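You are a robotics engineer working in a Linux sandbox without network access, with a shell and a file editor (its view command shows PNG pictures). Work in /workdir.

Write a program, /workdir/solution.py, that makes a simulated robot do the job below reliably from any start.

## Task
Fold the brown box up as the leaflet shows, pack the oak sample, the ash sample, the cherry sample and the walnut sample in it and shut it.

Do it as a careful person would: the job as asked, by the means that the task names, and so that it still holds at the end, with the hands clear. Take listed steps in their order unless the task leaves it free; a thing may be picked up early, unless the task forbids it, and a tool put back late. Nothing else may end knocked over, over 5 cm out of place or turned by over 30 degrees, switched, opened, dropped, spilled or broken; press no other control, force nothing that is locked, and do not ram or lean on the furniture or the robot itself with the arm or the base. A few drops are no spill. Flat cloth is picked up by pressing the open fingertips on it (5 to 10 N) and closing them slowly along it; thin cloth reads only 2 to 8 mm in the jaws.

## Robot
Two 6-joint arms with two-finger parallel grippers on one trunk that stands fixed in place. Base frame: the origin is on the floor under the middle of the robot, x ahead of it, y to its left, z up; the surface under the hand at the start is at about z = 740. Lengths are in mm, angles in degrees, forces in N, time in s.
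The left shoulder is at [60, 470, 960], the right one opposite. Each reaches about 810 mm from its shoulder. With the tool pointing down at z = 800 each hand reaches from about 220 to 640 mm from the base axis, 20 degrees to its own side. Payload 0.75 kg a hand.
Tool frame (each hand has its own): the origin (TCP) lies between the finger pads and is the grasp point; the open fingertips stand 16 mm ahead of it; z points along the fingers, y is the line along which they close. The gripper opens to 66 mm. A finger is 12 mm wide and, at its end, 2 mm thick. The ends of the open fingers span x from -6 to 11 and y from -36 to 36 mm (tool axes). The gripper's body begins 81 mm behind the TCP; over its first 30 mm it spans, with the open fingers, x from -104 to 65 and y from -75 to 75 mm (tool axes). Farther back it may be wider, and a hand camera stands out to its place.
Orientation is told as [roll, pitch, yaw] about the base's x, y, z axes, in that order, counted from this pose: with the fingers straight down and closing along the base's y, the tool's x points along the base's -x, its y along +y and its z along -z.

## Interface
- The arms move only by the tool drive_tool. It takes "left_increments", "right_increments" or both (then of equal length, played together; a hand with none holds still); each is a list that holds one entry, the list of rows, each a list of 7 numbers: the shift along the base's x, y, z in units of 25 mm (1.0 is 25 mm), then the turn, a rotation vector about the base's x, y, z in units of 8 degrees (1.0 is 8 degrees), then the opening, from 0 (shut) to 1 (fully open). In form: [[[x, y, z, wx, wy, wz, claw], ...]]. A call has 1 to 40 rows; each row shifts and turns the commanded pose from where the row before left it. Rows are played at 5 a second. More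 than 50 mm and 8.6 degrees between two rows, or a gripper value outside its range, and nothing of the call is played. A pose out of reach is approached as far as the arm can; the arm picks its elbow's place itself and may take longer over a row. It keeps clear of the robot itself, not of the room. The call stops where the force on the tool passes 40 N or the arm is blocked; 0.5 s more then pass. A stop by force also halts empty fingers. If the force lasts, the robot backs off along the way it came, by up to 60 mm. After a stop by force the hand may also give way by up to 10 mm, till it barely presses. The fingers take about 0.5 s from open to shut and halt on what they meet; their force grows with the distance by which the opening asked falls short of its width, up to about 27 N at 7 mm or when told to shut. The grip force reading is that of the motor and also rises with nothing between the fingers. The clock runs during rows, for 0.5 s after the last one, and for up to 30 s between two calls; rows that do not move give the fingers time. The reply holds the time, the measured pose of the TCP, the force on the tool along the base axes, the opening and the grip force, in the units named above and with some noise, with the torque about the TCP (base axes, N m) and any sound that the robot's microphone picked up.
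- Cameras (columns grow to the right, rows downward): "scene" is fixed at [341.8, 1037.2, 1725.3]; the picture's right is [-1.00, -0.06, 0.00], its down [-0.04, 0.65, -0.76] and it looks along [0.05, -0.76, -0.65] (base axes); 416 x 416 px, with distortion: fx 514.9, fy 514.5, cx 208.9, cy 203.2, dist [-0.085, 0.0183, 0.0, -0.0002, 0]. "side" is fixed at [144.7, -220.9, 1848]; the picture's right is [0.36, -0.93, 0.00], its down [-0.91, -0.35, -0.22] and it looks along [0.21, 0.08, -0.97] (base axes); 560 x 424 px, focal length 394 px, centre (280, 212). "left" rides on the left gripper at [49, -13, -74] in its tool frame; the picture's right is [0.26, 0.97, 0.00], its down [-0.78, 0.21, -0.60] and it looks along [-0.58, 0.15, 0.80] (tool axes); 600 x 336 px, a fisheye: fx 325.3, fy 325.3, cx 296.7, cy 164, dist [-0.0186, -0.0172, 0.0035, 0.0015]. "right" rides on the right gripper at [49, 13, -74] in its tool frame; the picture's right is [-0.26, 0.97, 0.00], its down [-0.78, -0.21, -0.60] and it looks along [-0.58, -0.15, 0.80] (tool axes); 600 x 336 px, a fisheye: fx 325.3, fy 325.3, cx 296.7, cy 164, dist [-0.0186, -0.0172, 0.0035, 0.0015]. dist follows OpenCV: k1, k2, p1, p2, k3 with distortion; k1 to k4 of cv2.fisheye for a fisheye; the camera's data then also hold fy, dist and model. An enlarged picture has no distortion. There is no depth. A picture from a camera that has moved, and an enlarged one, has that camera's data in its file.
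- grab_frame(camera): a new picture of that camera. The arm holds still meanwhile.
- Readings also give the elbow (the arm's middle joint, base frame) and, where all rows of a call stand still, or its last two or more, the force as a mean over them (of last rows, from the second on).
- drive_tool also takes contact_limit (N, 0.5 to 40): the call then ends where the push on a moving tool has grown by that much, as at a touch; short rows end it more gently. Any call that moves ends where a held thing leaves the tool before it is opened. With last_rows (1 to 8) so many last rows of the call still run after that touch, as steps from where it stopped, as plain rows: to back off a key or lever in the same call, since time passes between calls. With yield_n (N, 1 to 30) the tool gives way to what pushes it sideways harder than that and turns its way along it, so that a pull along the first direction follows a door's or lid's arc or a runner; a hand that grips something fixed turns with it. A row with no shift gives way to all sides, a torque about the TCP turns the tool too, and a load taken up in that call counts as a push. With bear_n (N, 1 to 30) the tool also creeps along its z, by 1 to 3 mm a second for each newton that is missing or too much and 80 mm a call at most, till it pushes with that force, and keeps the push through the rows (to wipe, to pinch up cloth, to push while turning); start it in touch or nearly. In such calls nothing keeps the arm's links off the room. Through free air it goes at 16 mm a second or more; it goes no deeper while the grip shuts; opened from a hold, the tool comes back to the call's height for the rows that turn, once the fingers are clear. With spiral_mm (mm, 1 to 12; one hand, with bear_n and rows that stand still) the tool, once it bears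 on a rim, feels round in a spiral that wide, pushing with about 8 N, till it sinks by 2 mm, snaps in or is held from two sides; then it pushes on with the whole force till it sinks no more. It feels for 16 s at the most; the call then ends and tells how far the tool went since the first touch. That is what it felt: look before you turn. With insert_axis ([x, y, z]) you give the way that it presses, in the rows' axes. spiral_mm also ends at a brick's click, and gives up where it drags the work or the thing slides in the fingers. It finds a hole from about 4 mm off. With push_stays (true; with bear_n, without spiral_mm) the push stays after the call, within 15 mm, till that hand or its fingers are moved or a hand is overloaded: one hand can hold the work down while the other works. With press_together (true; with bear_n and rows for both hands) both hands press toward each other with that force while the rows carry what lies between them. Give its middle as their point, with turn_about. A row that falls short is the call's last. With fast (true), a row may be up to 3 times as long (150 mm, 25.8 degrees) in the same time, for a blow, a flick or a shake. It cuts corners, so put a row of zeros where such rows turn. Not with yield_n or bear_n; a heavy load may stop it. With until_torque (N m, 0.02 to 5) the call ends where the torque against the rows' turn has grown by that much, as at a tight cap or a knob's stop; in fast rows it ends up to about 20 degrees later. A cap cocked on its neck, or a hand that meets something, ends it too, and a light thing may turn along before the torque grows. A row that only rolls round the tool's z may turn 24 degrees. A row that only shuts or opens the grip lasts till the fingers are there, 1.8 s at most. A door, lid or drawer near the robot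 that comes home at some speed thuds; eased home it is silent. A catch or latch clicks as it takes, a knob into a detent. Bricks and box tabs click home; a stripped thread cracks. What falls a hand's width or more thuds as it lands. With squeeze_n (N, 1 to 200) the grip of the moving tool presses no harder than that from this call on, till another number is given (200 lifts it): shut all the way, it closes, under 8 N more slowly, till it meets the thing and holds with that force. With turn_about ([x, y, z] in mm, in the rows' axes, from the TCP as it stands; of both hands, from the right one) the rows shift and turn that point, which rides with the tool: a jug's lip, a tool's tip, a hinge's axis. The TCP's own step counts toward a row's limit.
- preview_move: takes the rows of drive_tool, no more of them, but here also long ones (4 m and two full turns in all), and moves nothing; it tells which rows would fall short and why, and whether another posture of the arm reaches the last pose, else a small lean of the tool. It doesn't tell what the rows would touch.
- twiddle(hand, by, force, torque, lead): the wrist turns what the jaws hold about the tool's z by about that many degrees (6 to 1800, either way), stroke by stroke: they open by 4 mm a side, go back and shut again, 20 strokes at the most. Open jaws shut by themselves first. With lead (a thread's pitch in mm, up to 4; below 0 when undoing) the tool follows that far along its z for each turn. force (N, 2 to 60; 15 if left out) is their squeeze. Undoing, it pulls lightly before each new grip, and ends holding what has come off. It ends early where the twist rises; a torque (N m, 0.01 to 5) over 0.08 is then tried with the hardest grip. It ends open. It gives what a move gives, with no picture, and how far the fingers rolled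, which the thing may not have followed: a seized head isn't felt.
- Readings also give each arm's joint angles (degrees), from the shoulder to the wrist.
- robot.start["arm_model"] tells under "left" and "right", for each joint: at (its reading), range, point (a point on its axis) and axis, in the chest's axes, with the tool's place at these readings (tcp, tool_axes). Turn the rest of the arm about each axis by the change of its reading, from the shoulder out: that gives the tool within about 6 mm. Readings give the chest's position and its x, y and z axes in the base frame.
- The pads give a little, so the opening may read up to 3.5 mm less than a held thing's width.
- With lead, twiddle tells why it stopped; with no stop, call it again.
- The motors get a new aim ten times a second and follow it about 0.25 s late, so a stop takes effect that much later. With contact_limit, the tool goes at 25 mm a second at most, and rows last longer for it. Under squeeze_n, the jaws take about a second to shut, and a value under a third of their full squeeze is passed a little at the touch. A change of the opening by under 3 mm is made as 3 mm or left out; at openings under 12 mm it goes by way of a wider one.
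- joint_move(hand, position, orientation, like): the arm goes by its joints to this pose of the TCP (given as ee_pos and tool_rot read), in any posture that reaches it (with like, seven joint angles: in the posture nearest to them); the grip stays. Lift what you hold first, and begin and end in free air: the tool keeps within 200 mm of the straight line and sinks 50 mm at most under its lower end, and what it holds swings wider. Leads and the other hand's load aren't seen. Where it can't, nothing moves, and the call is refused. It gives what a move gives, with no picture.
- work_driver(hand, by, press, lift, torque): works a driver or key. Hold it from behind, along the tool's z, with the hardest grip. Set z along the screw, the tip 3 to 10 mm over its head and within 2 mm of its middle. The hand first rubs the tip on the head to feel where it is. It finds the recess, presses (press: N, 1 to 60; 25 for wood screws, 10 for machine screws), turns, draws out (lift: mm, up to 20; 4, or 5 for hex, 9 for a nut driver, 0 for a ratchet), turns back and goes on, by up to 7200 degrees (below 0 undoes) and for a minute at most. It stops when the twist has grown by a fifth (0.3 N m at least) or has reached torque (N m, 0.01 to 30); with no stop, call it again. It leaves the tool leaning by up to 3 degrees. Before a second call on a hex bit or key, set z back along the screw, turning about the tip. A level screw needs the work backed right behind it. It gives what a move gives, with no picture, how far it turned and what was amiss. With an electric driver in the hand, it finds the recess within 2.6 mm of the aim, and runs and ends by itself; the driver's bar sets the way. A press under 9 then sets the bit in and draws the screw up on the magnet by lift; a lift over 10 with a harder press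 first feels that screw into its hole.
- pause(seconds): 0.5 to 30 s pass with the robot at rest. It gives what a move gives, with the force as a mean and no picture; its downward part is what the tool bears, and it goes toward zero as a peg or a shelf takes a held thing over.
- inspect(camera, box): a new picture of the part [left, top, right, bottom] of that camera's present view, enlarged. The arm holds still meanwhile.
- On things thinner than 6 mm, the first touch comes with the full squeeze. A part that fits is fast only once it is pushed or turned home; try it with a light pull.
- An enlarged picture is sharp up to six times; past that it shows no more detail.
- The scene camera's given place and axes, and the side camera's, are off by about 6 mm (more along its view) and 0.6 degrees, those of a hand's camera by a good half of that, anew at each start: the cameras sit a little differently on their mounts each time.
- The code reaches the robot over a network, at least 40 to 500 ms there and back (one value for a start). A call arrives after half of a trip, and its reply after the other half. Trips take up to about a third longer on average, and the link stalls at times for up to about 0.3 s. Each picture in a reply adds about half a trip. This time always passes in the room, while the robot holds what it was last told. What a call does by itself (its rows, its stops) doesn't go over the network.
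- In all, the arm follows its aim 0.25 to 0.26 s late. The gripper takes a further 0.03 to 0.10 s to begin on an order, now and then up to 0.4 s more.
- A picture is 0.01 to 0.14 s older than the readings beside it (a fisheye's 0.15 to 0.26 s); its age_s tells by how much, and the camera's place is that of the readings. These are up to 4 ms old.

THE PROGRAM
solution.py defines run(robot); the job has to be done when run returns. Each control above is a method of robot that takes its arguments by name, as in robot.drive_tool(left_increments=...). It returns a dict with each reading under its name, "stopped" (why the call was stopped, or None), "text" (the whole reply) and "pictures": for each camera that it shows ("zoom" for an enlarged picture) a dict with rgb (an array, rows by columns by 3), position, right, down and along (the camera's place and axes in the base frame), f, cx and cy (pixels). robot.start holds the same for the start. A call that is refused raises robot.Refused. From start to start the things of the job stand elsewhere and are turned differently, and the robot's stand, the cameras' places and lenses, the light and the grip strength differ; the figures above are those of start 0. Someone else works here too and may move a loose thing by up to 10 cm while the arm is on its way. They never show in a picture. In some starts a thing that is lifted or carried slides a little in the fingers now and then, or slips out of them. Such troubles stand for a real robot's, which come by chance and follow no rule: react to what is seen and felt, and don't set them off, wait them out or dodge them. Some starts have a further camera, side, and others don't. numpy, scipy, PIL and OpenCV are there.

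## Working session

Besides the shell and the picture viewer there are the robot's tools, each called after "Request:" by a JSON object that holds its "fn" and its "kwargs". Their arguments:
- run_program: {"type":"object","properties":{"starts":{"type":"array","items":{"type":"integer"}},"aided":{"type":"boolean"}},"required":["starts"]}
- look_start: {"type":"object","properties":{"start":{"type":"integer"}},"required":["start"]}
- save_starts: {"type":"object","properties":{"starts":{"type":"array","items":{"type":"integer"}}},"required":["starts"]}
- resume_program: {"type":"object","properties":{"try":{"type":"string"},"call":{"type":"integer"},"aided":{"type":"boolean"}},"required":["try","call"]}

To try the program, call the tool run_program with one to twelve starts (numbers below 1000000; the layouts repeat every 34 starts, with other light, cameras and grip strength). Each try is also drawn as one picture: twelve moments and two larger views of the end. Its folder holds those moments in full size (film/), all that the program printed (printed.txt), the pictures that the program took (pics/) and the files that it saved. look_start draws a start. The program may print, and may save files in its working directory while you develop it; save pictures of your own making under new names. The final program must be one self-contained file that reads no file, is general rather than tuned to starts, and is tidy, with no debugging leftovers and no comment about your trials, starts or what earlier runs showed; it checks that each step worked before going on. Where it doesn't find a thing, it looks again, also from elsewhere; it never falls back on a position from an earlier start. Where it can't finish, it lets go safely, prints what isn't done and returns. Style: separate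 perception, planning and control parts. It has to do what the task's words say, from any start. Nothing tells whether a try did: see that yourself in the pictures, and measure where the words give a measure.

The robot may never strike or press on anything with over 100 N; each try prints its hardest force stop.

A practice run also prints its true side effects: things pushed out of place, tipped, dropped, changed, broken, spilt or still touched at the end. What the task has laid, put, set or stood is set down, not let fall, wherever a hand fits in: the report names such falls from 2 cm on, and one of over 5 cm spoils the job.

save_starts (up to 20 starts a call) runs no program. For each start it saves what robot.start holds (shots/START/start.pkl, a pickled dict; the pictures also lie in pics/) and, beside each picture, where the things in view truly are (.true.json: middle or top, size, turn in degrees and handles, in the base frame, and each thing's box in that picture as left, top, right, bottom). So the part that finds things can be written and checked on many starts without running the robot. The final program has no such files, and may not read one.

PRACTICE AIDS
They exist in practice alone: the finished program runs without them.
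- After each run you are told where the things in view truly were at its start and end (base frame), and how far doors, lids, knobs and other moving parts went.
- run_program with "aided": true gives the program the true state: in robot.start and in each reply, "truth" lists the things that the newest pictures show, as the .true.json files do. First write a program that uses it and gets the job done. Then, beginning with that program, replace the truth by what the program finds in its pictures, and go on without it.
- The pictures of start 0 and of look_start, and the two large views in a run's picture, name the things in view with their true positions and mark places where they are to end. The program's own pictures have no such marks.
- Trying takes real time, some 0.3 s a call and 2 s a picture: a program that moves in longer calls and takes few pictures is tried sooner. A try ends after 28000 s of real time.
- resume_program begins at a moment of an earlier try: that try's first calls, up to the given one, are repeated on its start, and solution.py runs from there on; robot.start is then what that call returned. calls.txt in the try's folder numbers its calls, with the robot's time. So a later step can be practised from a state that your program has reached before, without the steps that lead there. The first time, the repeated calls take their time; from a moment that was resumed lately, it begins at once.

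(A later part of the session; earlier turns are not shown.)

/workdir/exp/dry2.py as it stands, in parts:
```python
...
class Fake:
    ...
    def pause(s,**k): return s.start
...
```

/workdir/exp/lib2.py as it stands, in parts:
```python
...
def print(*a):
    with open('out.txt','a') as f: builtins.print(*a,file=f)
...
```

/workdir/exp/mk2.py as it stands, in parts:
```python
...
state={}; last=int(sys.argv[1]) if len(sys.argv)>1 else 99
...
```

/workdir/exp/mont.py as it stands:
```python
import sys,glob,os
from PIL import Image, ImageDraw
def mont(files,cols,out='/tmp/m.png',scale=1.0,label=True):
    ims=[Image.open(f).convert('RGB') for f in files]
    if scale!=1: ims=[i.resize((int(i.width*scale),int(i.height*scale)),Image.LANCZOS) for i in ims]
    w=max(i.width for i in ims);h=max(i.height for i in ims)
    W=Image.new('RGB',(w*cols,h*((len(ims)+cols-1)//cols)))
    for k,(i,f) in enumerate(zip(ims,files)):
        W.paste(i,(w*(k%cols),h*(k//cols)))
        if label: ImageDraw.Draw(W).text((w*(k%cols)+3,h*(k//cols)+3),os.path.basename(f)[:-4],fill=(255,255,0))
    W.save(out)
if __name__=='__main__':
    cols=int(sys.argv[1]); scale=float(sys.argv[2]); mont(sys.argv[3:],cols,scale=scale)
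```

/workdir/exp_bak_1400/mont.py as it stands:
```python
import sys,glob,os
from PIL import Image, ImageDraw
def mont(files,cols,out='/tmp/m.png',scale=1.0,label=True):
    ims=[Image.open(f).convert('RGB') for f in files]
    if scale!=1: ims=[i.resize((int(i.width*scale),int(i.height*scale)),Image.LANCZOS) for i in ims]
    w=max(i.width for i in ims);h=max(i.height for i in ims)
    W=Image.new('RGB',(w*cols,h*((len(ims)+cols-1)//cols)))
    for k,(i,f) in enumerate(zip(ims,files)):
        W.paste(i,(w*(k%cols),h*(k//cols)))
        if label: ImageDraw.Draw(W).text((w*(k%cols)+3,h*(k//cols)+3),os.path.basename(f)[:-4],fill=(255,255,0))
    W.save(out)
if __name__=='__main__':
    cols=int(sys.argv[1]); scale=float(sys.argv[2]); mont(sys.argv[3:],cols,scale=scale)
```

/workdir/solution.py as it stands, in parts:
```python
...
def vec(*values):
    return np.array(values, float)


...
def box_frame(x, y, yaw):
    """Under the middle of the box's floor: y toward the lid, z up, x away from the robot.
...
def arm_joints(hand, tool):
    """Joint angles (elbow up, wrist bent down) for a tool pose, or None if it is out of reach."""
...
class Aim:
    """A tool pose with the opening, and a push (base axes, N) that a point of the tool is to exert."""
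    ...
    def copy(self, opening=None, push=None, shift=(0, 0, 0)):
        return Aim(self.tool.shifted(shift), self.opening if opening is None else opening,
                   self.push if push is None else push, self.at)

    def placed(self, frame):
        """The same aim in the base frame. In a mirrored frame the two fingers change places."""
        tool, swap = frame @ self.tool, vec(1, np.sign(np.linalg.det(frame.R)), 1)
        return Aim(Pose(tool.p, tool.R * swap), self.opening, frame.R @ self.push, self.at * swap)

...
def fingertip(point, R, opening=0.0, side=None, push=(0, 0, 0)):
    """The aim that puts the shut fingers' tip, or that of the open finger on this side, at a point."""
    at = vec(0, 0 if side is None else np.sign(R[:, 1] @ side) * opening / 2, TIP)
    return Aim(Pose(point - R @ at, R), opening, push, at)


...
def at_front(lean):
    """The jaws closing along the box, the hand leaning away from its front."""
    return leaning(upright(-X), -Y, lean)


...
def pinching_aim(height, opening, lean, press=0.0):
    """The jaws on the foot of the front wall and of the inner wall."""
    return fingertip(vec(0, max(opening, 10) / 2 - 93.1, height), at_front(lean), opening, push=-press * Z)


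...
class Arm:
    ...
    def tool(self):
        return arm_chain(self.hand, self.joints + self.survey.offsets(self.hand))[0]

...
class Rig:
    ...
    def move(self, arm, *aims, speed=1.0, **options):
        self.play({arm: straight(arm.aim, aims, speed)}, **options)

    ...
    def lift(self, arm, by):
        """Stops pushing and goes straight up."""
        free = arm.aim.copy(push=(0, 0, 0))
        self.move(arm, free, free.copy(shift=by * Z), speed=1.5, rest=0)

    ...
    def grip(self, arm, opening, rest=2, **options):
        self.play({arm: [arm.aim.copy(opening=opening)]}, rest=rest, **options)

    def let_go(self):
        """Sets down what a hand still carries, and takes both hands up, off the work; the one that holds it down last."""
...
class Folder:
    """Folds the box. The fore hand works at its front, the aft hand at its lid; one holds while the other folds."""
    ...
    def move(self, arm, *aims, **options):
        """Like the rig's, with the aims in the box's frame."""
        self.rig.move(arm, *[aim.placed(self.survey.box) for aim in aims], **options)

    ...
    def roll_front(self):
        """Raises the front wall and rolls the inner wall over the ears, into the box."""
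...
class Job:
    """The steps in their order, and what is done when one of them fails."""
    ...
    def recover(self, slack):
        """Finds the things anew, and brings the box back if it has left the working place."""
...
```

```bash
cd /workdir; cp solution.py solution_run94.py; rm -rf src_bak_run94; cp -r src src_bak_run94; ls runs/094_start673208 runs/094_start673208/film | head -40; ls runs/094_start673208/pics | tail -30; grep -n "" runs/094_start673208/calls.txt | sed -n 165,225p | cut -c1-230
```

```text
runs/094_start673208:
calls.txt
film
film.png
pics
printed.txt
solution.py

runs/094_start673208/film:
00_0s.png
01_21s.png
02_48s.png
03_75s.png
04_103s.png
05_141s.png
06_190s.png
07_247s.png
08_312s.png
09_387s.png
10_494s.png
11_598s.png
219_left.json
219_left.png
220_right.json
220_right.png
221_scene.json
221_scene.png
223_left.json
223_left.png
230_right.json
230_right.png
258_right.json
258_right.png
268_left.json
268_left.png
269_right.json
269_right.png
270_scene.json
270_scene.png
277_left.json
277_left.png
278_right.json
278_right.png
279_scene.json
279_scene.png
281_left.json
281_left.png
288_right.json
288_right.png
316_right.json
316_right.png
165:165 366.7 s drive_tool
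166:166 369.4 s drive_tool
167:167 370.8 s drive_tool
168:168 373.7 s drive_tool
169:169 377.9 s drive_tool
170:170 380.1 s drive_tool
171:171 382.1 s drive_tool
172:172 383.9 s drive_tool
173:173 385.7 s drive_tool
174:174 386.8 s drive_tool
175:175 388.2 s drive_tool
176:176 389.6 s drive_tool
177:177 391.1 s drive_tool
178:178 392.9 s drive_tool
179:179 394.9 s drive_tool
180:180 396.8 s drive_tool
181:181 402.2 s drive_tool
182:182 405.8 s drive_tool
183:183 406.1 s grab_frame
184:184 406.5 s grab_frame
185:185 406.9 s grab_frame
186:186 415.2 s drive_tool
187:187 415.4 s grab_frame
188:188 417.3 s drive_tool
189:189 418.7 s drive_tool
190:190 420.1 s drive_tool
191:191 421.4 s drive_tool
192:192 422.6 s drive_tool
193:193 425.4 s drive_tool
194:194 425.6 s grab_frame
195:195 428.5 s drive_tool
196:196 431.1 s drive_tool
197:197 432.3 s drive_tool
198:198 434.1 s drive_tool
199:199 435.8 s drive_tool
200:200 437.2 s drive_tool
201:201 438.3 s drive_tool
202:202 439.5 s drive_tool
203:203 441.9 s drive_tool
204:204 444.8 s drive_tool
205:205 447.0 s drive_tool
206:206 448.4 s drive_tool
207:207 449.7 s drive_tool
208:208 451.6 s drive_tool
209:209 453.6 s drive_tool
210:210 454.8 s drive_tool
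211:211 455.8 s drive_tool
212:212 457.7 s drive_tool
213:213 459.1 s drive_tool
214:214 462.1 s drive_tool
215:215 466.2 s drive_tool
216:216 468.9 s drive_tool
217:217 470.5 s drive_tool
218:218 472.2 s drive_tool
219:219 474.6 s drive_tool
220:220 474.8 s grab_frame
221:221 476.2 s drive_tool
222:222 477.5 s drive_tool
223:223 478.5 s drive_tool
224:224 480.3 s drive_tool
225:225 481.8 s drive_tool
```

View /workdir/runs/094_start673208/film.png

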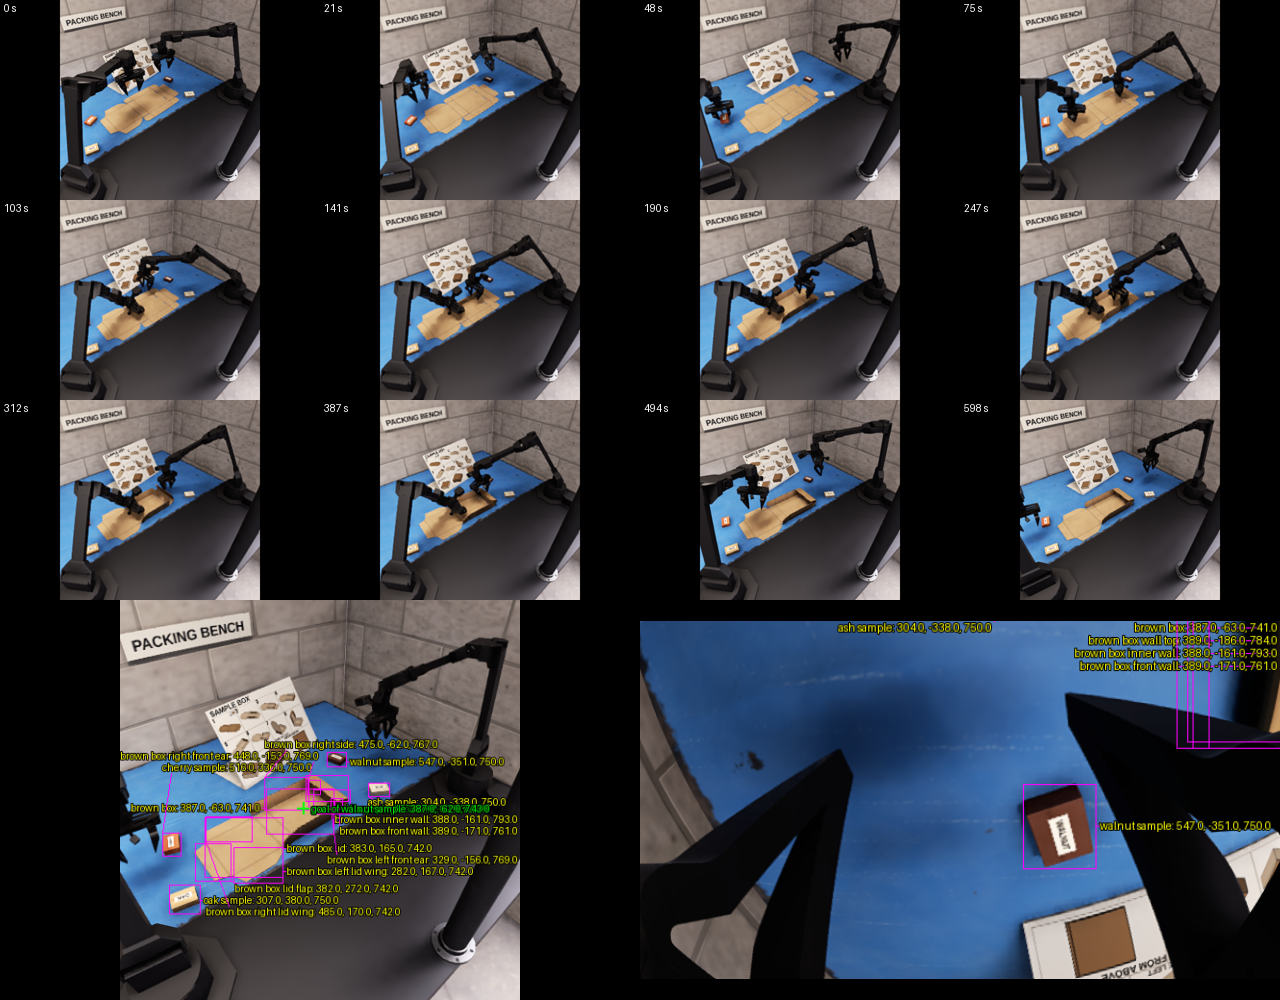

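```bash
cd /workdir; cat src/50_control.py; grep -n "FRONT_SHAPES" -A3 src/10_geometry.py src/20_vision.py | head -20; cat exp/mk2.py
```

```text
# ======================================================================================
# Control
# ======================================================================================

class Arm:
    """One arm. Turns true tool poses into orders that allow for its sag, friction and softness."""

    FRICTION = vec(0.2, 0.64, 0.34, 0.07, 0.0, 0.15)
    GIVE = np.degrees(1 / vec(46, 200, 190, 100, 90, 10.4))
    TRAIL = vec(0.25, 0.0, 0.0, 0.05, 0.45, 0.2)

    def __init__(self, hand, survey, reading):
        self.hand, self.survey = hand, survey
        self.note(reading)
        self.opening = min(OPENING, self.width)
        self.heading = np.zeros(6)
        self.goal = self.joints
        self.order = self.joints + self.sag(self.joints)
        self.aim = Aim(self.tool, self.opening)

    def note(self, reading):
        R = Rotation.from_euler("xyz", reading[self.hand + "_tool_rot"], degrees=True).as_matrix() @ TOOL_DOWN
        listed = np.delete(np.array(reading[self.hand + "_joint angles"], float), 2)
        exact = arm_joints(self.hand, Pose(reading[self.hand + "_ee_pos"], R))
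        self.joints = exact if exact is not None and np.abs(exact - listed).max() < 1 else listed
        self.width = reading[self.hand + "_gripper_width"]
        self.force = np.array(reading[self.hand + "_contact_force"], float)

    @property
    def tool(self):
        return arm_chain(self.hand, self.joints + self.survey.offsets(self.hand))[0]

    @property
    def astray(self):
        """How far the tool is from its aim."""
        return distance(self.tool, self.aim.tool)

    @property
    def pushing(self):
        return self.aim.push.any()

    @property
    def loaded(self):
        """Whether the jaws are shut on something as wide as a sample."""
        return self.opening == 0 and abs(self.width + 1.5 - SAMPLE[1]) < 5

    def sag(self, q):
        tool, _, points = arm_chain(self.hand, q)
        elbow, wrist, hand = (np.linalg.norm((p - points[0])[:2]) for p in (points[2], points[3], tool @ (-110 * Z)))
        return vec(0, -(0.9 * elbow + 0.9 * wrist + 1.9 * hand) / 1000, -0.2, 0, 0, 0)

    def bend(self, q, aim):
        """How far beyond the goal the joints have to be told to go, to push as wanted."""
        tool, axes, points = arm_chain(self.hand, q)
        return self.GIVE * (np.cross(axes, (tool @ aim.at - points) / 1000) @ aim.push)

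    def rows(self, aims):
        """Rows for drive_tool that pass through these aims, one row each."""
        rows = []
        for aim in aims:
            goal = posture(self.hand, aim.tool) - self.survey.offsets(self.hand)
            step = goal - self.goal
            self.heading = np.clip(self.heading + step / 0.15, -1, 1)
            order = goal + self.sag(goal) + self.FRICTION * self.heading + self.bend(goal, aim)
            rows.append(self.row(order + self.TRAIL * step * (aim is not aims[-1]), aim.opening))
            self.goal, self.aim = goal, aim
        return rows

    def row(self, order, opening):
        before, after = arm_chain(self.hand, self.order)[0], arm_chain(self.hand, order)[0]
        shift, spin = after.p - before.p, turn_between(before.R, after.R)
        share = min(1.0, 49.5 / max(np.linalg.norm(shift), 1e-9), 8.5 / max(np.linalg.norm(spin), 1e-9))
        if share < 1:
            order = posture(self.hand, nudged(before, share * np.r_[shift, spin]))
        self.order, self.opening = order, opening
        return [float(v) for v in (*(share * shift / 25), *(share * spin / 8), np.clip(opening / OPENING, 0, 1))]

    def anchor(self, trust=1.0):
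        """At rest, the joints show where the standing order truly lies, given that the push is as planned."""
        shown = self.joints + self.sag(self.joints) + self.FRICTION * self.heading + self.bend(self.joints, self.aim)
        self.order = self.order + trust * (shown - self.order)
        self.goal = self.joints

    def halted(self):
        """After a stop, the arm is told to stay where it stands, and pushes no more."""
        self.heading, self.aim = np.zeros(6), Aim(self.tool, self.opening)
        self.anchor()


class Rig:
    """Both arms and the cameras."""

    def __init__(self, robot):
        self.robot, self.survey = robot, Survey()
        self.arms = {hand: Arm(hand, self.survey, robot.start) for hand in SHOULDER}
        self.reply, self.clicks = robot.start, 0

    def play(self, ways, rest=1, carrying=False, **options):
        """Plays a list of aims for each arm that is to move, together."""
        count = max((len(aims) + rest for aims in ways.values()), default=0)
        ways = {arm: aims + [aims[-1].copy() for _ in range(count - len(aims))] for arm, aims in ways.items()}
        done = 0
        while done < count:
            standing = {arm: arm.aim for arm in self.arms.values() if arm not in ways}
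            self.drive({arm: aims[done:done + 40] for arm, aims in ways.items()}, **options)
            stop = self.reply["stopped"]
            if not stop:
                if "out of reach" in self.reply["text"] and max(arm.astray for arm in ways) > 30:
                    for arm in ways:
                        arm.halted()
                    raise Trouble("a pose is out of reach")
                done += 40
                continue
            for arm in self.arms.values():
                arm.halted()
            pressing_on = {arm: [aim, aim.copy()] for arm, aim in standing.items() if aim.push.any()}
            if pressing_on:
                self.drive(pressing_on)
            if "left the tool" not in stop:
                raise Trouble(stop)
            if carrying:
                raise Slipped("a sample slipped from the fingers")
            row = re.search(r"row (\d+)", stop)
            done += max(1, int(row.group(1)) - 1) if row else 40

    def drive(self, ways, **options):
        """One call of drive_tool. If it cannot be made, all stays as it was."""
        before = {arm: dict(vars(arm)) for arm in ways}
        try:
            rows = {arm.hand + "_increments": [arm.rows(aims)] for arm, aims in ways.items()}
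            self.reply = self.robot.drive_tool(**rows, **options)
        except (Trouble, self.robot.Refused) as reason:
            for arm in ways:
                vars(arm).update(before[arm])
            raise Trouble(f"a move cannot be made: {reason}") from reason
        self.clicks += sum(line.count("click") for line in self.reply["text"].splitlines() if "heard" in line)
        for arm in self.arms.values():
            arm.note(self.reply)

    def move(self, arm, *aims, speed=1.0, **options):
        self.play({arm: straight(arm.aim, aims, speed)}, **options)

    def settle(self, arm, **options):
        """Takes out what is left of the error, in free air."""
        for _ in range(3):
            if arm.astray < 2:
                return
            arm.anchor(0.75)
            self.play({arm: [arm.aim]}, **options)

    def ease(self, arm, most):
        """Pushes less if the force reads higher than this, so that a jolt does not stop the work."""
        excess, push = np.linalg.norm(arm.force) - most, arm.aim.push
        if excess > 1:
            self.play({arm: [arm.aim.copy(push=push * max(1 - excess / np.linalg.norm(push), 0.4))]})

    def travel(self, goals, least=95.0, **options):
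        """Takes hands through free air to these aims, over the box and at least so high over the table."""
        ways = {}
        for arm, aim in goals.items():
            if arm.pushing:
                self.lift(arm, 30)
            height = clearance(self.survey.box, self.survey.angles, arm.tool.p, aim.tool.p, least)
            ways[arm] = detour(arm.hand, arm.aim, aim, height)
        self.play(ways, rest=2, **options)
        for arm in goals:
            arm.anchor()

    def lift(self, arm, by):
        """Stops pushing and goes straight up."""
        free = arm.aim.copy(push=(0, 0, 0))
        self.move(arm, free, free.copy(shift=by * Z), speed=1.5, rest=0)

    def slide(self, ways, least=95.0):
        """Presses on a thing, going deeper until each hand feels it, and slides it along these aims. Tells whether it did."""
        self.travel({arm: aims[0].copy(push=(0, 0, 0), shift=14 * Z) for arm, aims in ways.items()}, least)
        free, light = {arm: arm.force[2] for arm in ways}, list(ways)
        for _ in range(6):
            self.play({arm: straight(arm.aim, [ways[arm][0].copy(push=ways[arm][0].push * Z)]) for arm in light})
            light = [arm for arm in light if arm.force[2] - free[arm] < 10]
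            ways = {arm: [aim.copy(shift=-2 * Z * (arm in light)) for aim in aims] for arm, aims in ways.items()}
            if not light:
                break
        felt = all(arm.force[2] - free[arm] > 3 for arm in light)
        if felt:
            self.play(ways, rest=2)
        self.play({arm: straight(arm.aim, [arm.aim.copy(push=(0, 0, 0), shift=up * Z) for up in (0, 30)], 1.5) for arm in ways})
        return felt

    def grip(self, arm, opening, rest=2, **options):
        self.play({arm: [arm.aim.copy(opening=opening)]}, rest=rest, **options)

    def let_go(self):
        """Sets down what a hand still carries, and takes both hands up, off the work; the one that holds it down last."""
        for arm in sorted(self.arms.values(), key=lambda arm: -arm.aim.push[2]):
            if arm.loaded:
                with suppress(Trouble):
                    self.move(arm, arm.aim.copy(shift=(TABLE_Z + 22 - arm.tool.p[2]) * Z), contact_limit=10)
            with suppress(Trouble):
                self.move(arm, arm.aim.copy(push=(0, 0, 0)))
                self.grip(arm, max(arm.opening, min(arm.width + 14, OPENING)), squeeze_n=200)
                self.lift(arm, max(TABLE_Z + 110 - arm.tool.p[2], 10))

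    def look(self, camera):
        picture = self.robot.grab_frame(camera=camera)["pictures"][camera]
        return View(picture, camera, self.arms[camera].joints if camera in self.arms else None)
src/10_geometry.py:122:FRONT_SHAPES = [dict(front=89.5, top=89.5, inner=89.5)] + [dict(front=angle, top=60, inner=50) for angle in range(15, 80, 5)]
src/10_geometry.py-123-
src/10_geometry.py-124-
src/10_geometry.py-125-def lid_shapes(angles):
"""mk2.py [last] [RUN START[,START] INDEX]: dev build; with RUN: to be resumed before step INDEX"""
import sys,glob,os
state={}; last=int(sys.argv[1]) if len(sys.argv)>1 else 99
if len(sys.argv)>2:
  for st in sys.argv[3].split(','):
    d=glob.glob(f'/workdir/runs/{int(sys.argv[2]):03d}_start{st}')[0]
    L=[l for l in open(d+'/state.txt') if l.split()[1]==sys.argv[4]][-1].split()
    t=float(L[2]); state[t]=L[3]
    calls=[l.split() for l in open(d+'/calls.txt')]
    c=min((c for c in calls if c[0].isdigit()),key=lambda c:abs(float(c[1])-t+0.1))
    print('resume',d.split('/')[-1],c[:2],t)
SRC=''.join(open(f).read() for f in sorted(glob.glob('/workdir/src/*.py')))
for a,b in (("        if np.median(np.abs(fit.fun[:-6])) > 0.4","        self.quality = (clear.sum(), len(clear), np.median(np.abs(fit.fun[:-6])) * 1.4, np.linalg.norm(x))\n"),("        return [shape for shape, score in zip","        self.scores = scores\n")):
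    assert SRC.count(a)==1; SRC=SRC.replace(a,b+a)
open('/workdir/solution.py','w').write(SRC+f'STATE={state!r}\nLAST={last}\n'+open('/workdir/exp/lib2.py').read()+(open(os.environ['EXTRA']).read() if 'EXTRA' in os.environ else ''))
```

```bash
cd /workdir; sed -n 145,282p runs/094_start673208/calls.txt | awk '{printf "%s:%s%s ", $1,$2,($4=="grab_frame"?"G":"")}'; echo; ls runs/094_start673208/pics/*.png | sed 's/.*\///' | tr '\n' ' '; echo; cat exp/lib2.py | head -70
```

```text
145:328.4 146:330.9 147:332.7 148:334.0 149:335.2 150:336.9 151:338.8 152:339.9 153:341.7 154:344.6 155:346.8 156:348.7 157:350.1 158:351.9 159:353.8 160:355.9 161:357.2 162:360.2 163:362.4 164:363.7 165:366.7 166:369.4 167:370.8 168:373.7 169:377.9 170:380.1 171:382.1 172:383.9 173:385.7 174:386.8 175:388.2 176:389.6 177:391.1 178:392.9 179:394.9 180:396.8 181:402.2 182:405.8 183:406.1G 184:406.5G 185:406.9G 186:415.2 187:415.4G 188:417.3 189:418.7 190:420.1 191:421.4 192:422.6 193:425.4 194:425.6G 195:428.5 196:431.1 197:432.3 198:434.1 199:435.8 200:437.2 201:438.3 202:439.5 203:441.9 204:444.8 205:447.0 206:448.4 207:449.7 208:451.6 209:453.6 210:454.8 211:455.8 212:457.7 213:459.1 214:462.1 215:466.2 216:468.9 217:470.5 218:472.2 219:474.6 220:474.8G 221:476.2 222:477.5 223:478.5 224:480.3 225:481.8 226:483.8 227:489.2 228:493.0 229:493.2G 230:493.6G 231:494.0G 232:503.1 233:504.4 234:505.6 235:508.0 236:509.7 237:513.7 238:514.0G 239:514.4G 240:514.7G 241:523.0 242:523.2G 243:525.2 244:526.6 245:528.0 246:529.3 247:530.5 248:533.1 249:533.3G 250:536.2 251:538.8 252:540.0 253:541.7 254:543.5 255:544.9 256:546.0 257:547.3 258:550.2 259:553.2 260:555.5 261:556.9 262:558.7 263:560.1 264:562.1 265:563.3 266:564.2 267:566.2 268:567.6 269:570.5 270:574.7 271:577.4 272:579.0 273:580.7 274:583.1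 275:583.3G 276:584.7 277:586.0 278:587.0 279:588.8 280:590.1 281:592.1 282:597.5 
000_left.png 000_right.png 000_scene.png 000_side.png 001_scene.png 002_side.png 004_left.png 005_right.png 008_left.png 009_right.png 012_left.png 013_right.png 015_left.png 016_right.png 019_left.png 020_right.png 023_left.png 024_right.png 025_scene.png 026_side.png 028_left.png 045_left.png 046_right.png 054_left.png 055_right.png 065_left.png 067_right.png 069_left.png 077_right.png 098_right.png 101_right.png 121_right.png 123_right.png 128_right.png 131_right.png 136_right.png 141_right.png 145_right.png 148_right.png 173_right.png 219_left.png 220_right.png 221_scene.png 223_left.png 230_right.png 258_right.png 268_left.png 269_right.png 270_scene.png 277_left.png 278_right.png 279_scene.png 281_left.png 288_right.png 316_right.png 

import builtins, signal, pickle, base64, traceback, sys, zlib, time
np.set_printoptions(precision=1, suppress=True, linewidth=200)
def _dog(*a): raise SystemExit('watchdog')
signal.signal(signal.SIGALRM,_dog); signal.alarm(3000)
def print(*a):
    with open('out.txt','a') as f: builtins.print(*a,file=f)
def _tag():
    f=sys._getframe(2); names=[]
    while f:
        n=f.f_code.co_name
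        if n not in ('move','travel','play','_logged','<listcomp>','<dictcomp>','run','<module>','shift','look_at') and 'self' in f.f_locals and type(f.f_locals['self']).__name__ in ('Rig','Folder','Packer','Scout','Job'): names.append(n)
        f=f.f_back
    return '<'.join(names[:2])
def angles(r,mirror=False):
    T=r.get('truth',[])
    return ' '.join(f"{''.join(w[0] for w in t['name'].split()[2:])}={t['now']:.0f}" for t in T if 'now' in t and abs(t['now'])>1)
def boxerr(rig,r):
    for t in r.get('truth',[]):
        if t['name']=='brown box':
            B=rig.survey.box; d=B.R.T@(np.array(t['centre'])-B.p); return f"B({d[0]:.0f},{d[1]:.0f},{wrap(t['yaw']-B.yaw):.0f}{'/t%s'%t['tilt'] if t.get('tilt') else ''})"
    return ''
def samples(r): return ' '.join(f"{t['name'][:3]}{[int(x) for x in t['centre']]}{t['yaw']:.0f}/{t.get('tilt')}" for t in r.get('truth',[]) if t['name'].endswith('sample') and 'goal' not in t['name'])
def _i(v): return '['+' '.join(f'{x:.0f}' for x in v)+']'
def st(rig,tag,*arms):
    B=rig.survey.box.inverse(); s=f"{rig.reply['clock']:.0f} {tag}"
    for a in arms: s+=f" {a.hand[0].upper()}{_i(B@(a.tool@a.aim.at))} e{_i(B.R@(a.tool@a.aim.at-a.aim.tool@a.aim.at))} F{_i(B.R@a.force)} w{a.width:.0f}"
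    print(s,angles(rig.reply),boxerr(rig,rig.reply),' '.join(l[:80] for l in rig.reply.get('text','').split('\n') if 'heard' in l.lower() or 'short' in l.lower()),samples(rig.reply) if any(k in tag for k in ('stow','take','slide','set_down','park')) else '')
_play,_drive,_look,_absorb=Rig.play,Rig.drive,Rig.look,Survey.absorb
def _logged(self,ways,*a,**k):
    try: _play(self,ways,*a,**k)
    finally: st(self,_tag(),*ways)
def _drove(self,rows,**k):
    _drive(self,rows,**k)
    with open('log.pkl','ab') as f: pickle.dump(({h:dict(order=a.order,goal=a.goal,heading=a.heading,joints=a.joints,push=a.aim.push,at=a.aim.at,moved=a in rows) for h,a in self.arms.items()},{a:v for a,v in self.reply.items() if a!='pictures'},self.survey.state),f)
    if self.reply['stopped'] or 'out of reach' in self.reply['text']: print('STOP',self.reply['stopped'],[l[:200] for l in self.reply['text'].split('\n') if 'reach' in l])
def _looked(self,camera):
    r=self.robot.grab_frame(camera=camera); v=View(r['pictures'][camera],camera,self.arms[camera].joints if camera in self.arms else None)
    with open('looks.pkl','ab') as f: pickle.dump(dict(tag=_tag(),name=camera,joints=v.joints,clock=self.reply['clock'],state=self.survey.state.copy(),spread=self.survey.spread.copy(),angles=dict(self.survey.angles),truth=r.get('truth'),position=v.pose.p),f)
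    global _last; _last=(self,r)
    return v
_last=None
def _absorbed(self,view,*a,**k):
    self.quality=(0,0,0,0); before=self.state[36:].copy(); ok=_absorb(self,view,*a,**k)
    print('  see',view.name,ok,np.array(self.quality),self.state[36:],self.state[36:]-before,boxerr(*_last) if _last else ''); return ok
_anchor=Arm.anchor
def _anchored(self,*a):
    before=self.order.copy(); _anchor(self,*a)
    with open('anchors.pkl','ab') as f: pickle.dump(dict(hand=self.hand,before=before,after=self.order,heading=self.heading,joints=self.joints,push=self.aim.push,force=self.force,tag=_tag(),by=sys._getframe(1).f_code.co_name),f)
Arm.anchor=_anchored
Rig.play,Rig.drive,Rig.look,Survey.absorb=_logged,_drove,_looked,_absorbed
def _wrap(cls,name,fmt):
    f=getattr(cls,name)
    def g(self,*a,**k):
        r=f(self,*a,**k); print('  '+name,fmt(self,r,*a),'|',angles(_last[1]) if _last and name!='missing' else ''); return r
    setattr(cls,name,g)
_wrap(Survey,'missing',lambda s,r,v:f'{v.name} {r:.3f}')
_wrap(Survey,'seek',lambda s,r,v,a:f'{_i(r.p[:2])} {r.yaw:.0f} was {s.state[36:]}')
_wrap(Survey,'ear_angle',lambda s,r,v,n:f'{n} {r}')
_wrap(Survey,'fitting',lambda s,r,v,sh:f"{[{k:round(x) for k,x in q.items()} for q in (r[0],r[-1])]}"+(f' margin {s.scores[0]-s.scores[1:].max():.0f}' if sh is FRONT_SHAPES else ''))
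def dump(job,index):
    rig,scout,packer=job.rig,job.scout,job.packer; c=scout.chart
    s=dict(index=index,survey=rig.survey.__dict__,samples={n:(p.p,p.R) for n,p in scout.samples.items()},scout={k:v for k,v in scout.__dict__.items() if k not in ('rig','survey','samples','chart') and not callable(v)},bare=c and c.bare,
        packer={k:v for k,v in packer.__dict__.items() if k not in ('rig','survey','scout')},laid_out=job.folder.laid_out,clicks=rig.clicks,
        arms={h:dict(order=a.order,goal=a.goal,heading=a.heading,opening=a.opening,aim=(a.aim.tool.p,a.aim.tool.R,a.aim.opening,a.aim.push,a.aim.at)) for h,a in rig.arms.items()})
    rig.reply=rig.robot.pause(seconds=0.5)
    builtins.print('CMD',index,rig.reply['clock'],base64.b64encode(zlib.compress(pickle.dumps(s))).decode(),file=open('state.txt','a'))
def run(robot):
    t0=time.time(); first=0
    if STATE: robot.start=dict(robot.pause(seconds=0.5),pictures={})
```

```bash
cd /workdir; python3 exp/mk2.py 9; python3 exp/mont.py 2 1 runs/094_start673208/pics/{173_right,220_right,230_right,258_right}.png
```

```text
(no output)
```

View /tmp/m.png

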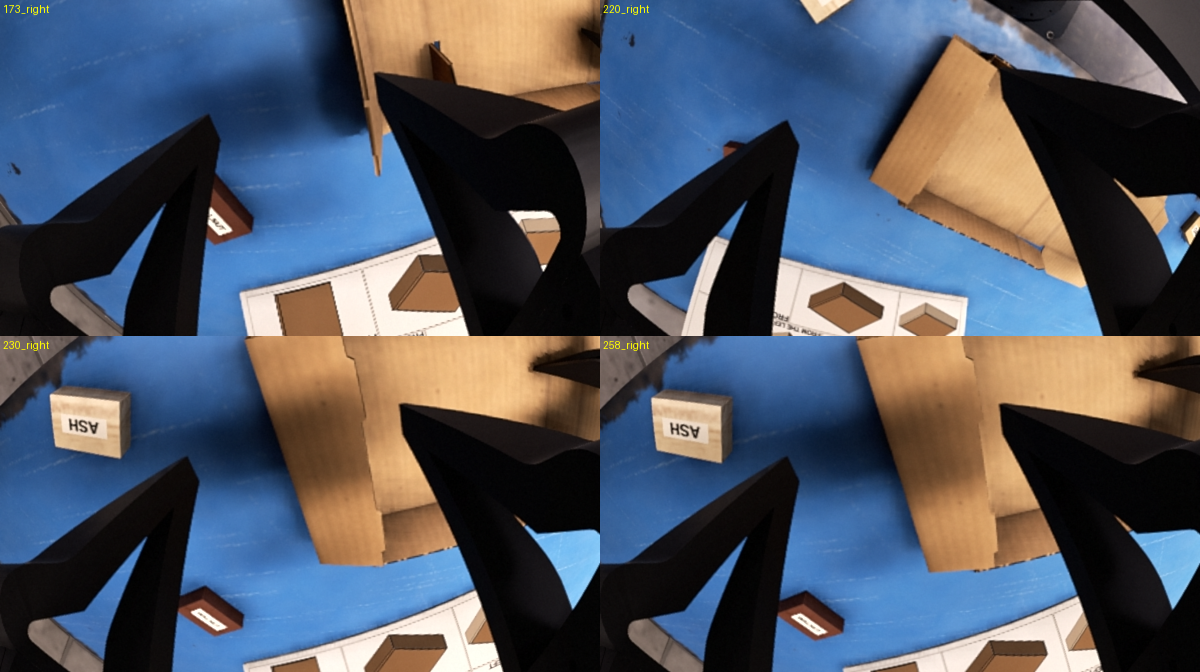

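Request:
{"fn": "run_program", "kwargs": {"starts": [673208], "aided": true}}

```text
start 673208: the program ran to its end; ended at 381 s after 175 calls; force stops 0; side effects: sample box is still touched; picture: runs/095_start673208/film.png
truly, at the start (base frame, mm): brown box middle [433.0, -95.0, 741.0], turned 4.0 degrees; oak sample middle [307.0, 380.0, 750.0], turned 78.0 degrees; brown box inside top [433.0, -93.0, 743.0], turned 4.0 degrees; ash sample middle [304.0, -338.0, 750.0], turned -121.0 degrees; cherry sample middle [506.0, 308.0, 750.0], turned -62.0 degrees; walnut sample middle [547.0, -351.0, 750.0], turned 16.0 degrees; brown box left lid wing middle [317.0, 130.0, 741.0], turned to 0.0 degrees (shut 90.0, open 0.0); brown box left back ear middle [314.0, 14.0, 741.0], turned to 0.0 degrees (shut 90.0, open 0.0); brown box front wall middle [441.0, -211.0, 741.0], turned to -0.0 degrees (shut 90.0, open 0.0); brown box lid middle [418.0, 133.0, 741.0], turned to 0.0 degrees (shut 90.0, open 0.0); brown box wall top middle [443.0, -239.0, 741.0], turned to -0.0 degrees (shut 90.0, open 0.0); brown box back wall middle [426.0, 22.0, 741.0], turned to -0.0 degrees (shut 90.0, open 0.0); brown box left front ear middle [330.0, -219.0, 741.0], turned to -0.0 degrees (shut 90.0, open 0.0); brown box inner wall middle [445.0, -267.0, 741.0], turned to 0.0 degrees (shut 90.0, open 0.0); brown box left side middle [322.0, -102.0, 741.0], turned to 0.0 degrees (shut 90.0, open 0.0); brown box right front ear middle [552.0, -204.0, 741.0], turned to -0.0 degrees (shut 90.0, open 0.0)
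truly, at the end (base frame, mm): brown box middle [394.0, -64.0, 741.0], turned 1.0 degrees; oak sample middle [307.0, 380.0, 750.0], turned 78.0 degrees; brown box inside top [394.0, -63.0, 743.0], turned 1.0 degrees; ash sample middle [304.0, -338.0, 750.0], turned -121.0 degrees; cherry sample middle [516.0, 337.0, 750.0], turned -17.0 degrees; walnut sample middle [547.0, -351.0, 750.0], turned 16.0 degrees; brown box back wall middle [391.0, 52.0, 742.0], turned to 0.4 degrees (shut 90.0, open 0.0); brown box right back ear middle [482.0, 54.0, 766.0], turned to -8.6 degrees (shut 90.0, open 0.0); brown box left back ear middle [298.0, 49.0, 766.0], turned to -13.5 degrees (shut 90.0, open 0.0); brown box wall top middle [396.0, -153.0, 792.0], turned to 80.7 degrees (shut 90.0, open 0.0); brown box right side middle [481.0, -62.0, 767.0], turned to 88.9 degrees (shut 90.0, open 0.0); brown box left front ear middle [338.0, -154.0, 767.0], turned to 89.6 degrees (shut 90.0, open 0.0); brown box left side middle [307.0, -66.0, 767.0], turned to 89.0 degrees (shut 90.0, open 0.0); brown box front wall middle [396.0, -156.0, 767.0], turned to 89.5 degrees (shut 90.0, open 0.0); brown box inner wall middle [396.0, -149.0, 768.0], turned to 98.3 degrees (shut 90.0, open 0.0); brown box lid middle [388.0, 164.0, 742.0], turned to -0.4 degrees (shut 90.0, open 0.0)
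truly, parts that move: brown box left lid wing turns from 90 (shut) to 0 (open) degrees: 0 at the start, 0 to 0.3 on the way, 0.3 at the end; brown box left back ear turns from 90 (shut) to 0 (open) degrees: 0 at the start, -30.8 to 0.2 on the way, -13.5 at the end; brown box front wall turns from 90 (shut) to 0 (open) degrees: -0 at the start, -0.2 to 90.5 on the way, 89.5 at the end; brown box lid turns from 90 (shut) to 0 (open) degrees: 0 at the start, -0.4 to 0 on the way, -0.4 at the end; brown box wall top turns from 90 (shut) to 0 (open) degrees: -0 at the start, -0 to 110 on the way, 80.7 at the end; brown box back wall turns from 90 (shut) to 0 (open) degrees: -0 at the start, -0 to 0.9 on the way, 0.4 at the end; brown box left front ear turns from 90 (shut) to 0 (open) degrees: -0 at the start, -30.9 to 140.4 on the way, 89.6 at the end; brown box inner wall turns from 90 (shut) to 0 (open) degrees: 0 at the start, -1.5 to 108.6 on the way, 98.3 at the end
```

```bash
cd /workdir; cp solution_run94.py solution.py; grep -n "curl_front\|roll_front\|pinch_roll\|crease_angle top\|fitting" runs/095_start673208/out.txt | cut -c1-190 | tail -42; grep -l "front stays\|rolling the front" runs/0[6-9]*/out.txt runs/0[6-9]*/printed.txt 2>/dev/null | head
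```

```text
142:276 nip<curl_front R[-1 -143 41] e[-1 1 -2] F[1 0 1] w60 rbe=-9 lbe=-14 lfe=81 rfe=86 rs=85 ls=88 B(-3,2,-1)  
145:278 nip<curl_front R[-3 -144 6] e[-3 -1 -1] F[-3 -1 1] w60 rbe=-9 lfe=81 lbe=-14 rfe=86 rs=85 ls=88 B(-2,1,-1)  
147:281 nip<curl_front R[-5 -136 -0] e[-5 -0 -3] F[-3 -12 7] w60 lfe=81 rbe=-9 rfe=86 lbe=-14 rs=85 ls=88 B(-2,1,-1)  
148:283 nip<curl_front R[-5 -136 -0] e[-5 0 -3] F[0 -12 25] w60 lfe=81 rbe=-9 rfe=86 lbe=-14 rs=85 ls=88 B(-2,1,-1)  
152:298 nip<curl_front R[0 -136 5] e[0 1 -0] F[4 3 -4] w66 iw=-2 wt=6 lfe=81 rbe=-9 rfe=86 lbe=-14 rs=85 ls=88 B(-2,1,-1)  
153:303 curl_front<attempt R[-1 -189 -2] e[-1 2 -2] F[-2 -3 1] w66 wt=8 fw=1 rbe=-9 lfe=81 rfe=86 lbe=-14 rs=85 ls=88 B(-2,1,-1)  
154:307 curl_front<attempt R[-1 -155 67] e[-1 3 -1] F[0 -1 -5] w66 iw=6 wt=16 fw=38 rbe=-9 lfe=81 lbe=-14 rfe=86 rs=85 ls=86 B(-2,1,-1)  
155:309 curl_front<attempt R[2 -208 25] e[2 1 -0] F[3 3 -2] w66 iw=1 wt=9 fw=16 rbe=-9 lbe=-14 rs=85 ls=86 lfe=81 rfe=86 B(-2,1,-1)  
156:311 lift<curl_front R[2 -209 70] e[2 -0 0] F[-0 -1 -5] w66 iw=1 rbe=-9 wt=9 lbe=-14 rs=85 ls=86 fw=16 lfe=81 rfe=86 B(-2,1,-1)  
157:314 curl_front<attempt R[0 -207 23] e[0 1 -1] F[1 -0 2] w20 iw=1 wt=9 rbe=-9 lbe=-14 fw=16 rs=85 ls=86 lfe=81 rfe=86 B(-2,1,-1)  
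158:318 curl_front<attempt R[-1 -147 72] e[-1 1 1] F[-3 -7 4] w30 iw=14 wt=29 fw=39 rbe=-9 lbe=-14 lfe=82 rfe=86 rs=85 ls=86 B(-2,1,-1)  
159:320 curl_front<attempt R[-1 -114 70] e[-1 0 -1] F[-4 -6 2] w50 iw=13 wt=65 fw=41 lfe=82 rfe=86 rbe=-9 lbe=-14 rs=85 ls=86 B(-2,1,-1)  
160:322 curl_front<attempt R[-1 -125 54] e[-1 3 -0] F[1 -1 6] w50 iw=11 wt=82 fw=24 lfe=81 rfe=86 rbe=-9 lbe=-14 rs=85 ls=86 B(-2,1,-1)  
161:324 curl_front<attempt R[-2 -118 48] e[-2 0 -2] F[-4 -5 3] w50 iw=11 wt=98 fw=23 lfe=81 rfe=86 rbe=-9 lbe=-14 rs=85 ls=86 B(-2,1,-1)  
162:326 curl_front<attempt R[-2 -112 42] e[-2 2 -2] F[-2 -5 4] w50 iw=10 wt=110 fw=23 lfe=81 rfe=86 rbe=-9 lbe=-14 rs=85 ls=86 B(-2,1,-1)  
163:329 curl_front<attempt R[1 -154 53] e[1 0 -0] F[5 3 -2] w50 iw=2 wt=63 fw=20 rbe=-9 lbe=-14 lfe=81 rs=85 rfe=86 ls=86 B(-2,1,-1)  
164:330 lift<curl_front R[-0 -155 128] e[-0 -1 0] F[0 -0 -3] w50 rbe=-9 iw=2 lbe=-14 rs=85 ls=86 wt=58 fw=19 lfe=81 B(-2,1,-1)  
165:  fitting [{'top': 56}, {'top': 56}] | rbe=-9 iw=2 lbe=-14 rs=85 ls=86 wt=58 fw=19 lfe=81
167:335 roll_front<attempt R[0 -175 83] e[0 -0 -0] F[0 -0 2] w64 iw=2 rbe=-9 wt=58 lbe=-14 rs=85 ls=86 fw=19 lfe=81 rfe=86 B(-2,1,-1)  
168:338 roll_front<attempt R[0 -148 8] e[0 1 1] F[-2 -2 2] w64 iw=2 wt=58 fw=19 lfe=81 rfe=86 rbe=-9 lbe=-14 rs=85 ls=86 B(-2,1,-1)  
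169:339 settle<roll_front R[1 -149 7] e[1 1 1] F[1 2 2] w64 iw=2 wt=58 fw=19 rfe=86 lfe=81 rbe=-9 lbe=-14 rs=85 ls=86 B(-2,1,-1)  
170:342 roll_front<attempt R[-1 -125 25] e[-1 0 -2] F[0 -1 -6] w65 iw=2 wt=58 fw=41 lfe=81 rfe=86 rbe=-9 lbe=-14 rs=85 ls=86 B(-2,1,-1)  
171:343 roll_front<attempt R[-1 -113 36] e[-1 -1 -1] F[0 -2 -6] w65 iw=1 wt=58 fw=60 lfe=84 rfe=86 rbe=-9 lbe=-14 rs=85 ls=84 B(-2,1,-1/t1)  
172:345 roll_front<attempt R[-1 -102 41] e[-1 -0 -1] F[-1 -4 -4] w65 iw=1 wt=58 fw=77 lfe=87 rfe=88 rbe=-9 lbe=-14 rs=85 ls=83 B(-2,1,-1)  
173:346 roll_front<attempt R[-1 -96 43] e[-1 0 1] F[-3 -5 -1] w65 iw=1 wt=57 fw=86 lfe=90 rfe=89 rbe=-9 lbe=-14 rs=85 ls=83 B(-2,1,-1)  
174:347 roll_front<attempt R[2 -95 39] e[2 -1 -0] F[-1 -1 3] w60 iw=2 wt=58 fw=86 rfe=89 lfe=91 rbe=-9 lbe=-14 rs=85 ls=83 B(-2,1,-1)  
175:349 roll_front<attempt R[2 -96 39] e[2 -3 -1] F[-1 -2 -1] w53 iw=5 wt=72 fw=84 rfe=89 lfe=90 rbe=-9 lbe=-14 rs=85 ls=84 B(-2,1,-1)  
176:352 roll_front<attempt R[-0 -97 36] e[-0 -4 -4] F[-3 -2 3] w50 iw=7 wt=92 fw=84 rfe=89 lfe=89 rbe=-9 lbe=-14 rs=89 ls=89 B(-2,1,-1)  
177:354 roll_front<attempt R[0 -96 35] e[0 -3 -4] F[-1 -2 6] w47 iw=21 wt=91 fw=84 rfe=89 lfe=89 rbe=-9 lbe=-14 rs=90 ls=90 B(-2,1,-1)  
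178:356 roll_front<attempt R[0 -96 30] e[0 -3 -4] F[-2 -4 7] w43 iw=35 wt=87 fw=86 rfe=89 lfe=89 rbe=-9 lbe=-14 rs=90 ls=90 B(-2,1,-1)  
179:358 roll_front<attempt R[-0 -94 22] e[-0 -1 -3] F[-0 -0 5] w36 iw=38 wt=97 fw=88 lfe=90 rfe=90 rbe=-9 lbe=-14 rs=90 ls=90 B(-2,1,-1)  
180:359 roll_front<attempt R[-1 -94 14] e[-1 -1 -4] F[1 0 2] w28 iw=55 fw=89 wt=97 lfe=90 rfe=90 rbe=-9 lbe=-14 rs=90 ls=90 B(-2,1,-1)  
181:361 roll_front<attempt R[-1 -91 13] e[-1 3 -0] F[3 3 0] w21 iw=63 fw=89 wt=96 lfe=90 rfe=90 rbe=-9 lbe=-14 rs=90 ls=90 B(-2,1,-1)  
182:363 pinch_roll<roll_front R[-1 -81 13] e[-1 -0 2] F[-5 -3 4] w26 iw=61 fw=90 wt=97 lfe=90 rfe=90 rbe=-9 lbe=-14 rs=90 ls=90 B(-2,1,-1)  
183:365 pinch_roll<roll_front R[-1 -84 14] e[-1 4 3] F[4 5 -1] w20 iw=80 fw=89 wt=84 lfe=90 rfe=90 rbe=-9 lbe=-14 rs=89 ls=89 B(-2,1,-1)  
184:368 pinch_roll<roll_front R[-0 -87 14] e[-0 1 2] F[3 4 -2] w11 iw=109 fw=90 wt=70 lfe=90 rfe=90 rbe=-9 lbe=-14 rs=88 ls=89 B(-2,1,-1)  
185:372 pinch_roll<roll_front R[-1 -89 8] e[-1 -1 -3] F[-1 -2 20] w10 iw=100 fw=90 wt=81 lfe=90 rfe=90 rbe=-9 lbe=-14 rs=89 ls=89 B(-2,1,-1) heard: click, click 
186:374 pinch_roll<roll_front R[0 -85 11] e[0 -1 0] F[-4 -4 1] w19 iw=98 fw=90 wt=81 rfe=90 lfe=90 rbe=-9 lbe=-14 rs=89 ls=89 B(-2,1,-1)  
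187:376 grip<pinch_roll R[-0 -84 11] e[-0 -0 0] F[-5 -2 1] w35 iw=98 fw=90 wt=81 lfe=90 rfe=90 rbe=-9 lbe=-14 rs=89 ls=89 B(-2,1,-1)  
188:378 lift<pinch_roll R[-1 -84 70] e[-1 -0 -1] F[1 -0 -4] w35 wt=81 iw=98 fw=90 lfe=90 rfe=90 rbe=-9 lbe=-14 rs=89 ls=89 B(-2,1,-1)  
189:380 see_front<roll_front R[-55 -109 121] e[1 1 0] F[3 4 -1] w66 rbe=-9 lbe=-14 wt=81 lfe=90 rs=89 ls=89 fw=90 iw=98 B(-2,1,-1)  
190:  fitting [{'front': 90, 'top': 90, 'inner': 90}, {'front': 90, 'top': 90, 'inner': 90}] margin 3113 | rbe=-9 lbe=-14 wt=81 rs=89 lfe=90 ls=89 fw=90 iw=98
runs/065_start255240/out.txt
runs/065_start330749/out.txt
runs/065_start331996/out.txt
runs/065_start387778/out.txt
runs/065_start503852/out.txt
runs/065_start504597/out.txt
runs/065_start520952/out.txt
runs/065_start583100/out.txt
runs/065_start599255/out.txt
runs/065_start624349/out.txt
```

```bash
cd /workdir; sed -n 70,100p exp/lib2.py | cut -c1-260 | head -24; cat > exp/extra_retry.py <<E
BLOB='$(grep "^CMD 9 " runs/095_start673208/state.txt | tail -1 | cut -d' ' -f4)'
def dragging(lean,press):
    gap=9+39*math.sin(math.radians(-lean))
    return fingertip(vec(0,-83.5,9),at_front(lean),gap,Y,-press*Z).copy(opening=0)
MODE=[0]
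def _pinch(self):
    rig,arm=self.rig,self.fore
    self.move(arm,pinching_aim(11,24,-7),speed=0.7,rest=0,squeeze_n=200)
    if MODE[0]==0:
        self.move(arm,pinching_aim(11,0,-7),rest=2)
        self.move(arm,dragging(-7,10))
        for lean in (-12,-17,-22):
            self.move(arm,dragging(lean,12),speed=0.5,rest=2)
            if rig.clicks>=2: break
        self.move(arm,pinching_aim(11,24,-7),speed=0.7)
    else:
        self.move(arm,pinching_aim(26,24,-4))
        self.move(arm,pinching_aim(26,0,-4),rest=6,squeeze_n=9)
        for h in (21,16,11): self.move(arm,pinching_aim(h,0,-4,20),speed=0.5,rest=2)
        self.move(arm,pinching_aim(11,0,-7),pinching_aim(11,18,-7),speed=0.7,squeeze_n=200)
    rig.grip(arm,35); rig.lift(arm,60)
def run(robot):
    robot.start=dict(robot.pause(seconds=0.5),pictures={})
    job=Job(robot); s=pickle.loads(zlib.decompress(base64.b64decode(BLOB))); sv=job.rig.survey
    A=sv.angles; sv.__dict__.update(s['survey']); A.clear(); A.update(s['survey']['angles']); sv.angles=A; A['front']=45
    job.folder.laid_out=True
    for a in job.rig.arms.values(): a.aim=Aim(a.tool,a.opening)
    Folder.pinch_roll=_pinch
    for MODE[0] in (0,1):
        print('MODE',MODE[0])
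        try:
            job.recover(12); job.folder.roll_front(); print('ROLLED'); return
        except Trouble as t:
            print('TROUBLE',t); job.rig.let_go()
E
EXTRA=exp/extra_retry.py python3 exp/mk2.py 99; python3 - <<'E'
import os; os.chdir('/tmp')
exec(open('/workdir/solution.py').read())
s=pickle.loads(zlib.decompress(base64.b64decode(BLOB))); print(s['survey'].keys(), s['survey']['angles'])
for l in (-7,-22):
    a=dragging(l,10).placed(box_frame(394,-64,1)); print(a.tool.p, arm_joints('right',a.tool))
E
```

```text
    if STATE: robot.start=dict(robot.pause(seconds=0.5),pictures={})
    job=Job(robot); rig,scout,packer=job.rig,job.scout,job.packer
    if STATE:
        s=pickle.loads(zlib.decompress(base64.b64decode(STATE[min(STATE,key=lambda t:abs(t+0.8-robot.start['clock']))]))); rig.survey.__dict__.update(s['survey']); first=s['index']
        job.folder.angles=rig.survey.angles; job.folder.laid_out=s['laid_out']; rig.clicks=s['clicks']
        for h,a in rig.arms.items():
            d=s['arms'][h]; p,R,*rest=d.pop('aim'); a.__dict__.update(d); a.aim=Aim(Pose(p,R),*rest)
        scout.__dict__.update(s['scout']); packer.__dict__.update(s['packer']); scout.samples={n:Pose(*v) for n,v in s['samples'].items()}
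        scout.chart=Chart([],rig.survey); scout.chart.bare=s['bare']
    if 'hook' in globals(): hook(job)
    for index,(what,step) in enumerate(job.steps()):
        if not first<=index<=LAST: continue
        if index>first: dump(job,index)
        print(f'== {index} {what} real {time.time()-t0:.0f}',samples(rig.reply))
        try: ok=job.attempt(what,step)
        except Exception as e: ok=False; print(traceback.format_exc())
        if not ok: print('FAILED',index,what); break
        if index==0: print('offsets',scout.cameras,rig.survey.state[:6],rig.survey.state[12:18],{n:_i(p.p[:2]) for n,p in scout.samples.items()})
    r=robot.grab_frame(camera='scene')
    print(f"END real {time.time()-t0:.0f} clock {rig.reply['clock']:.0f}",angles(r),samples(r))
```

```bash
tail -4 /tmp/out.txt | cut -c1-400; rm /tmp/out.txt
```

```text
dict_keys(['angles', 'state', 'spread', 'quality', 'scores']) {'side+': 86, 'front ear+': 84.36999999999999, 'back ear+': -12, 'side-': 88, 'front ear-': 80.24, 'back ear-': -12, 'front': 13, 'top': 60, 'inner': 12}
[ 395.5 -152.3  766.2] [45.6 40.8 86.9 -5.9 57.4 48. ]
[ 395.5 -152.3  768.7] [ 49.6  48.   74.7 -14.9  74.7  54.7]
```

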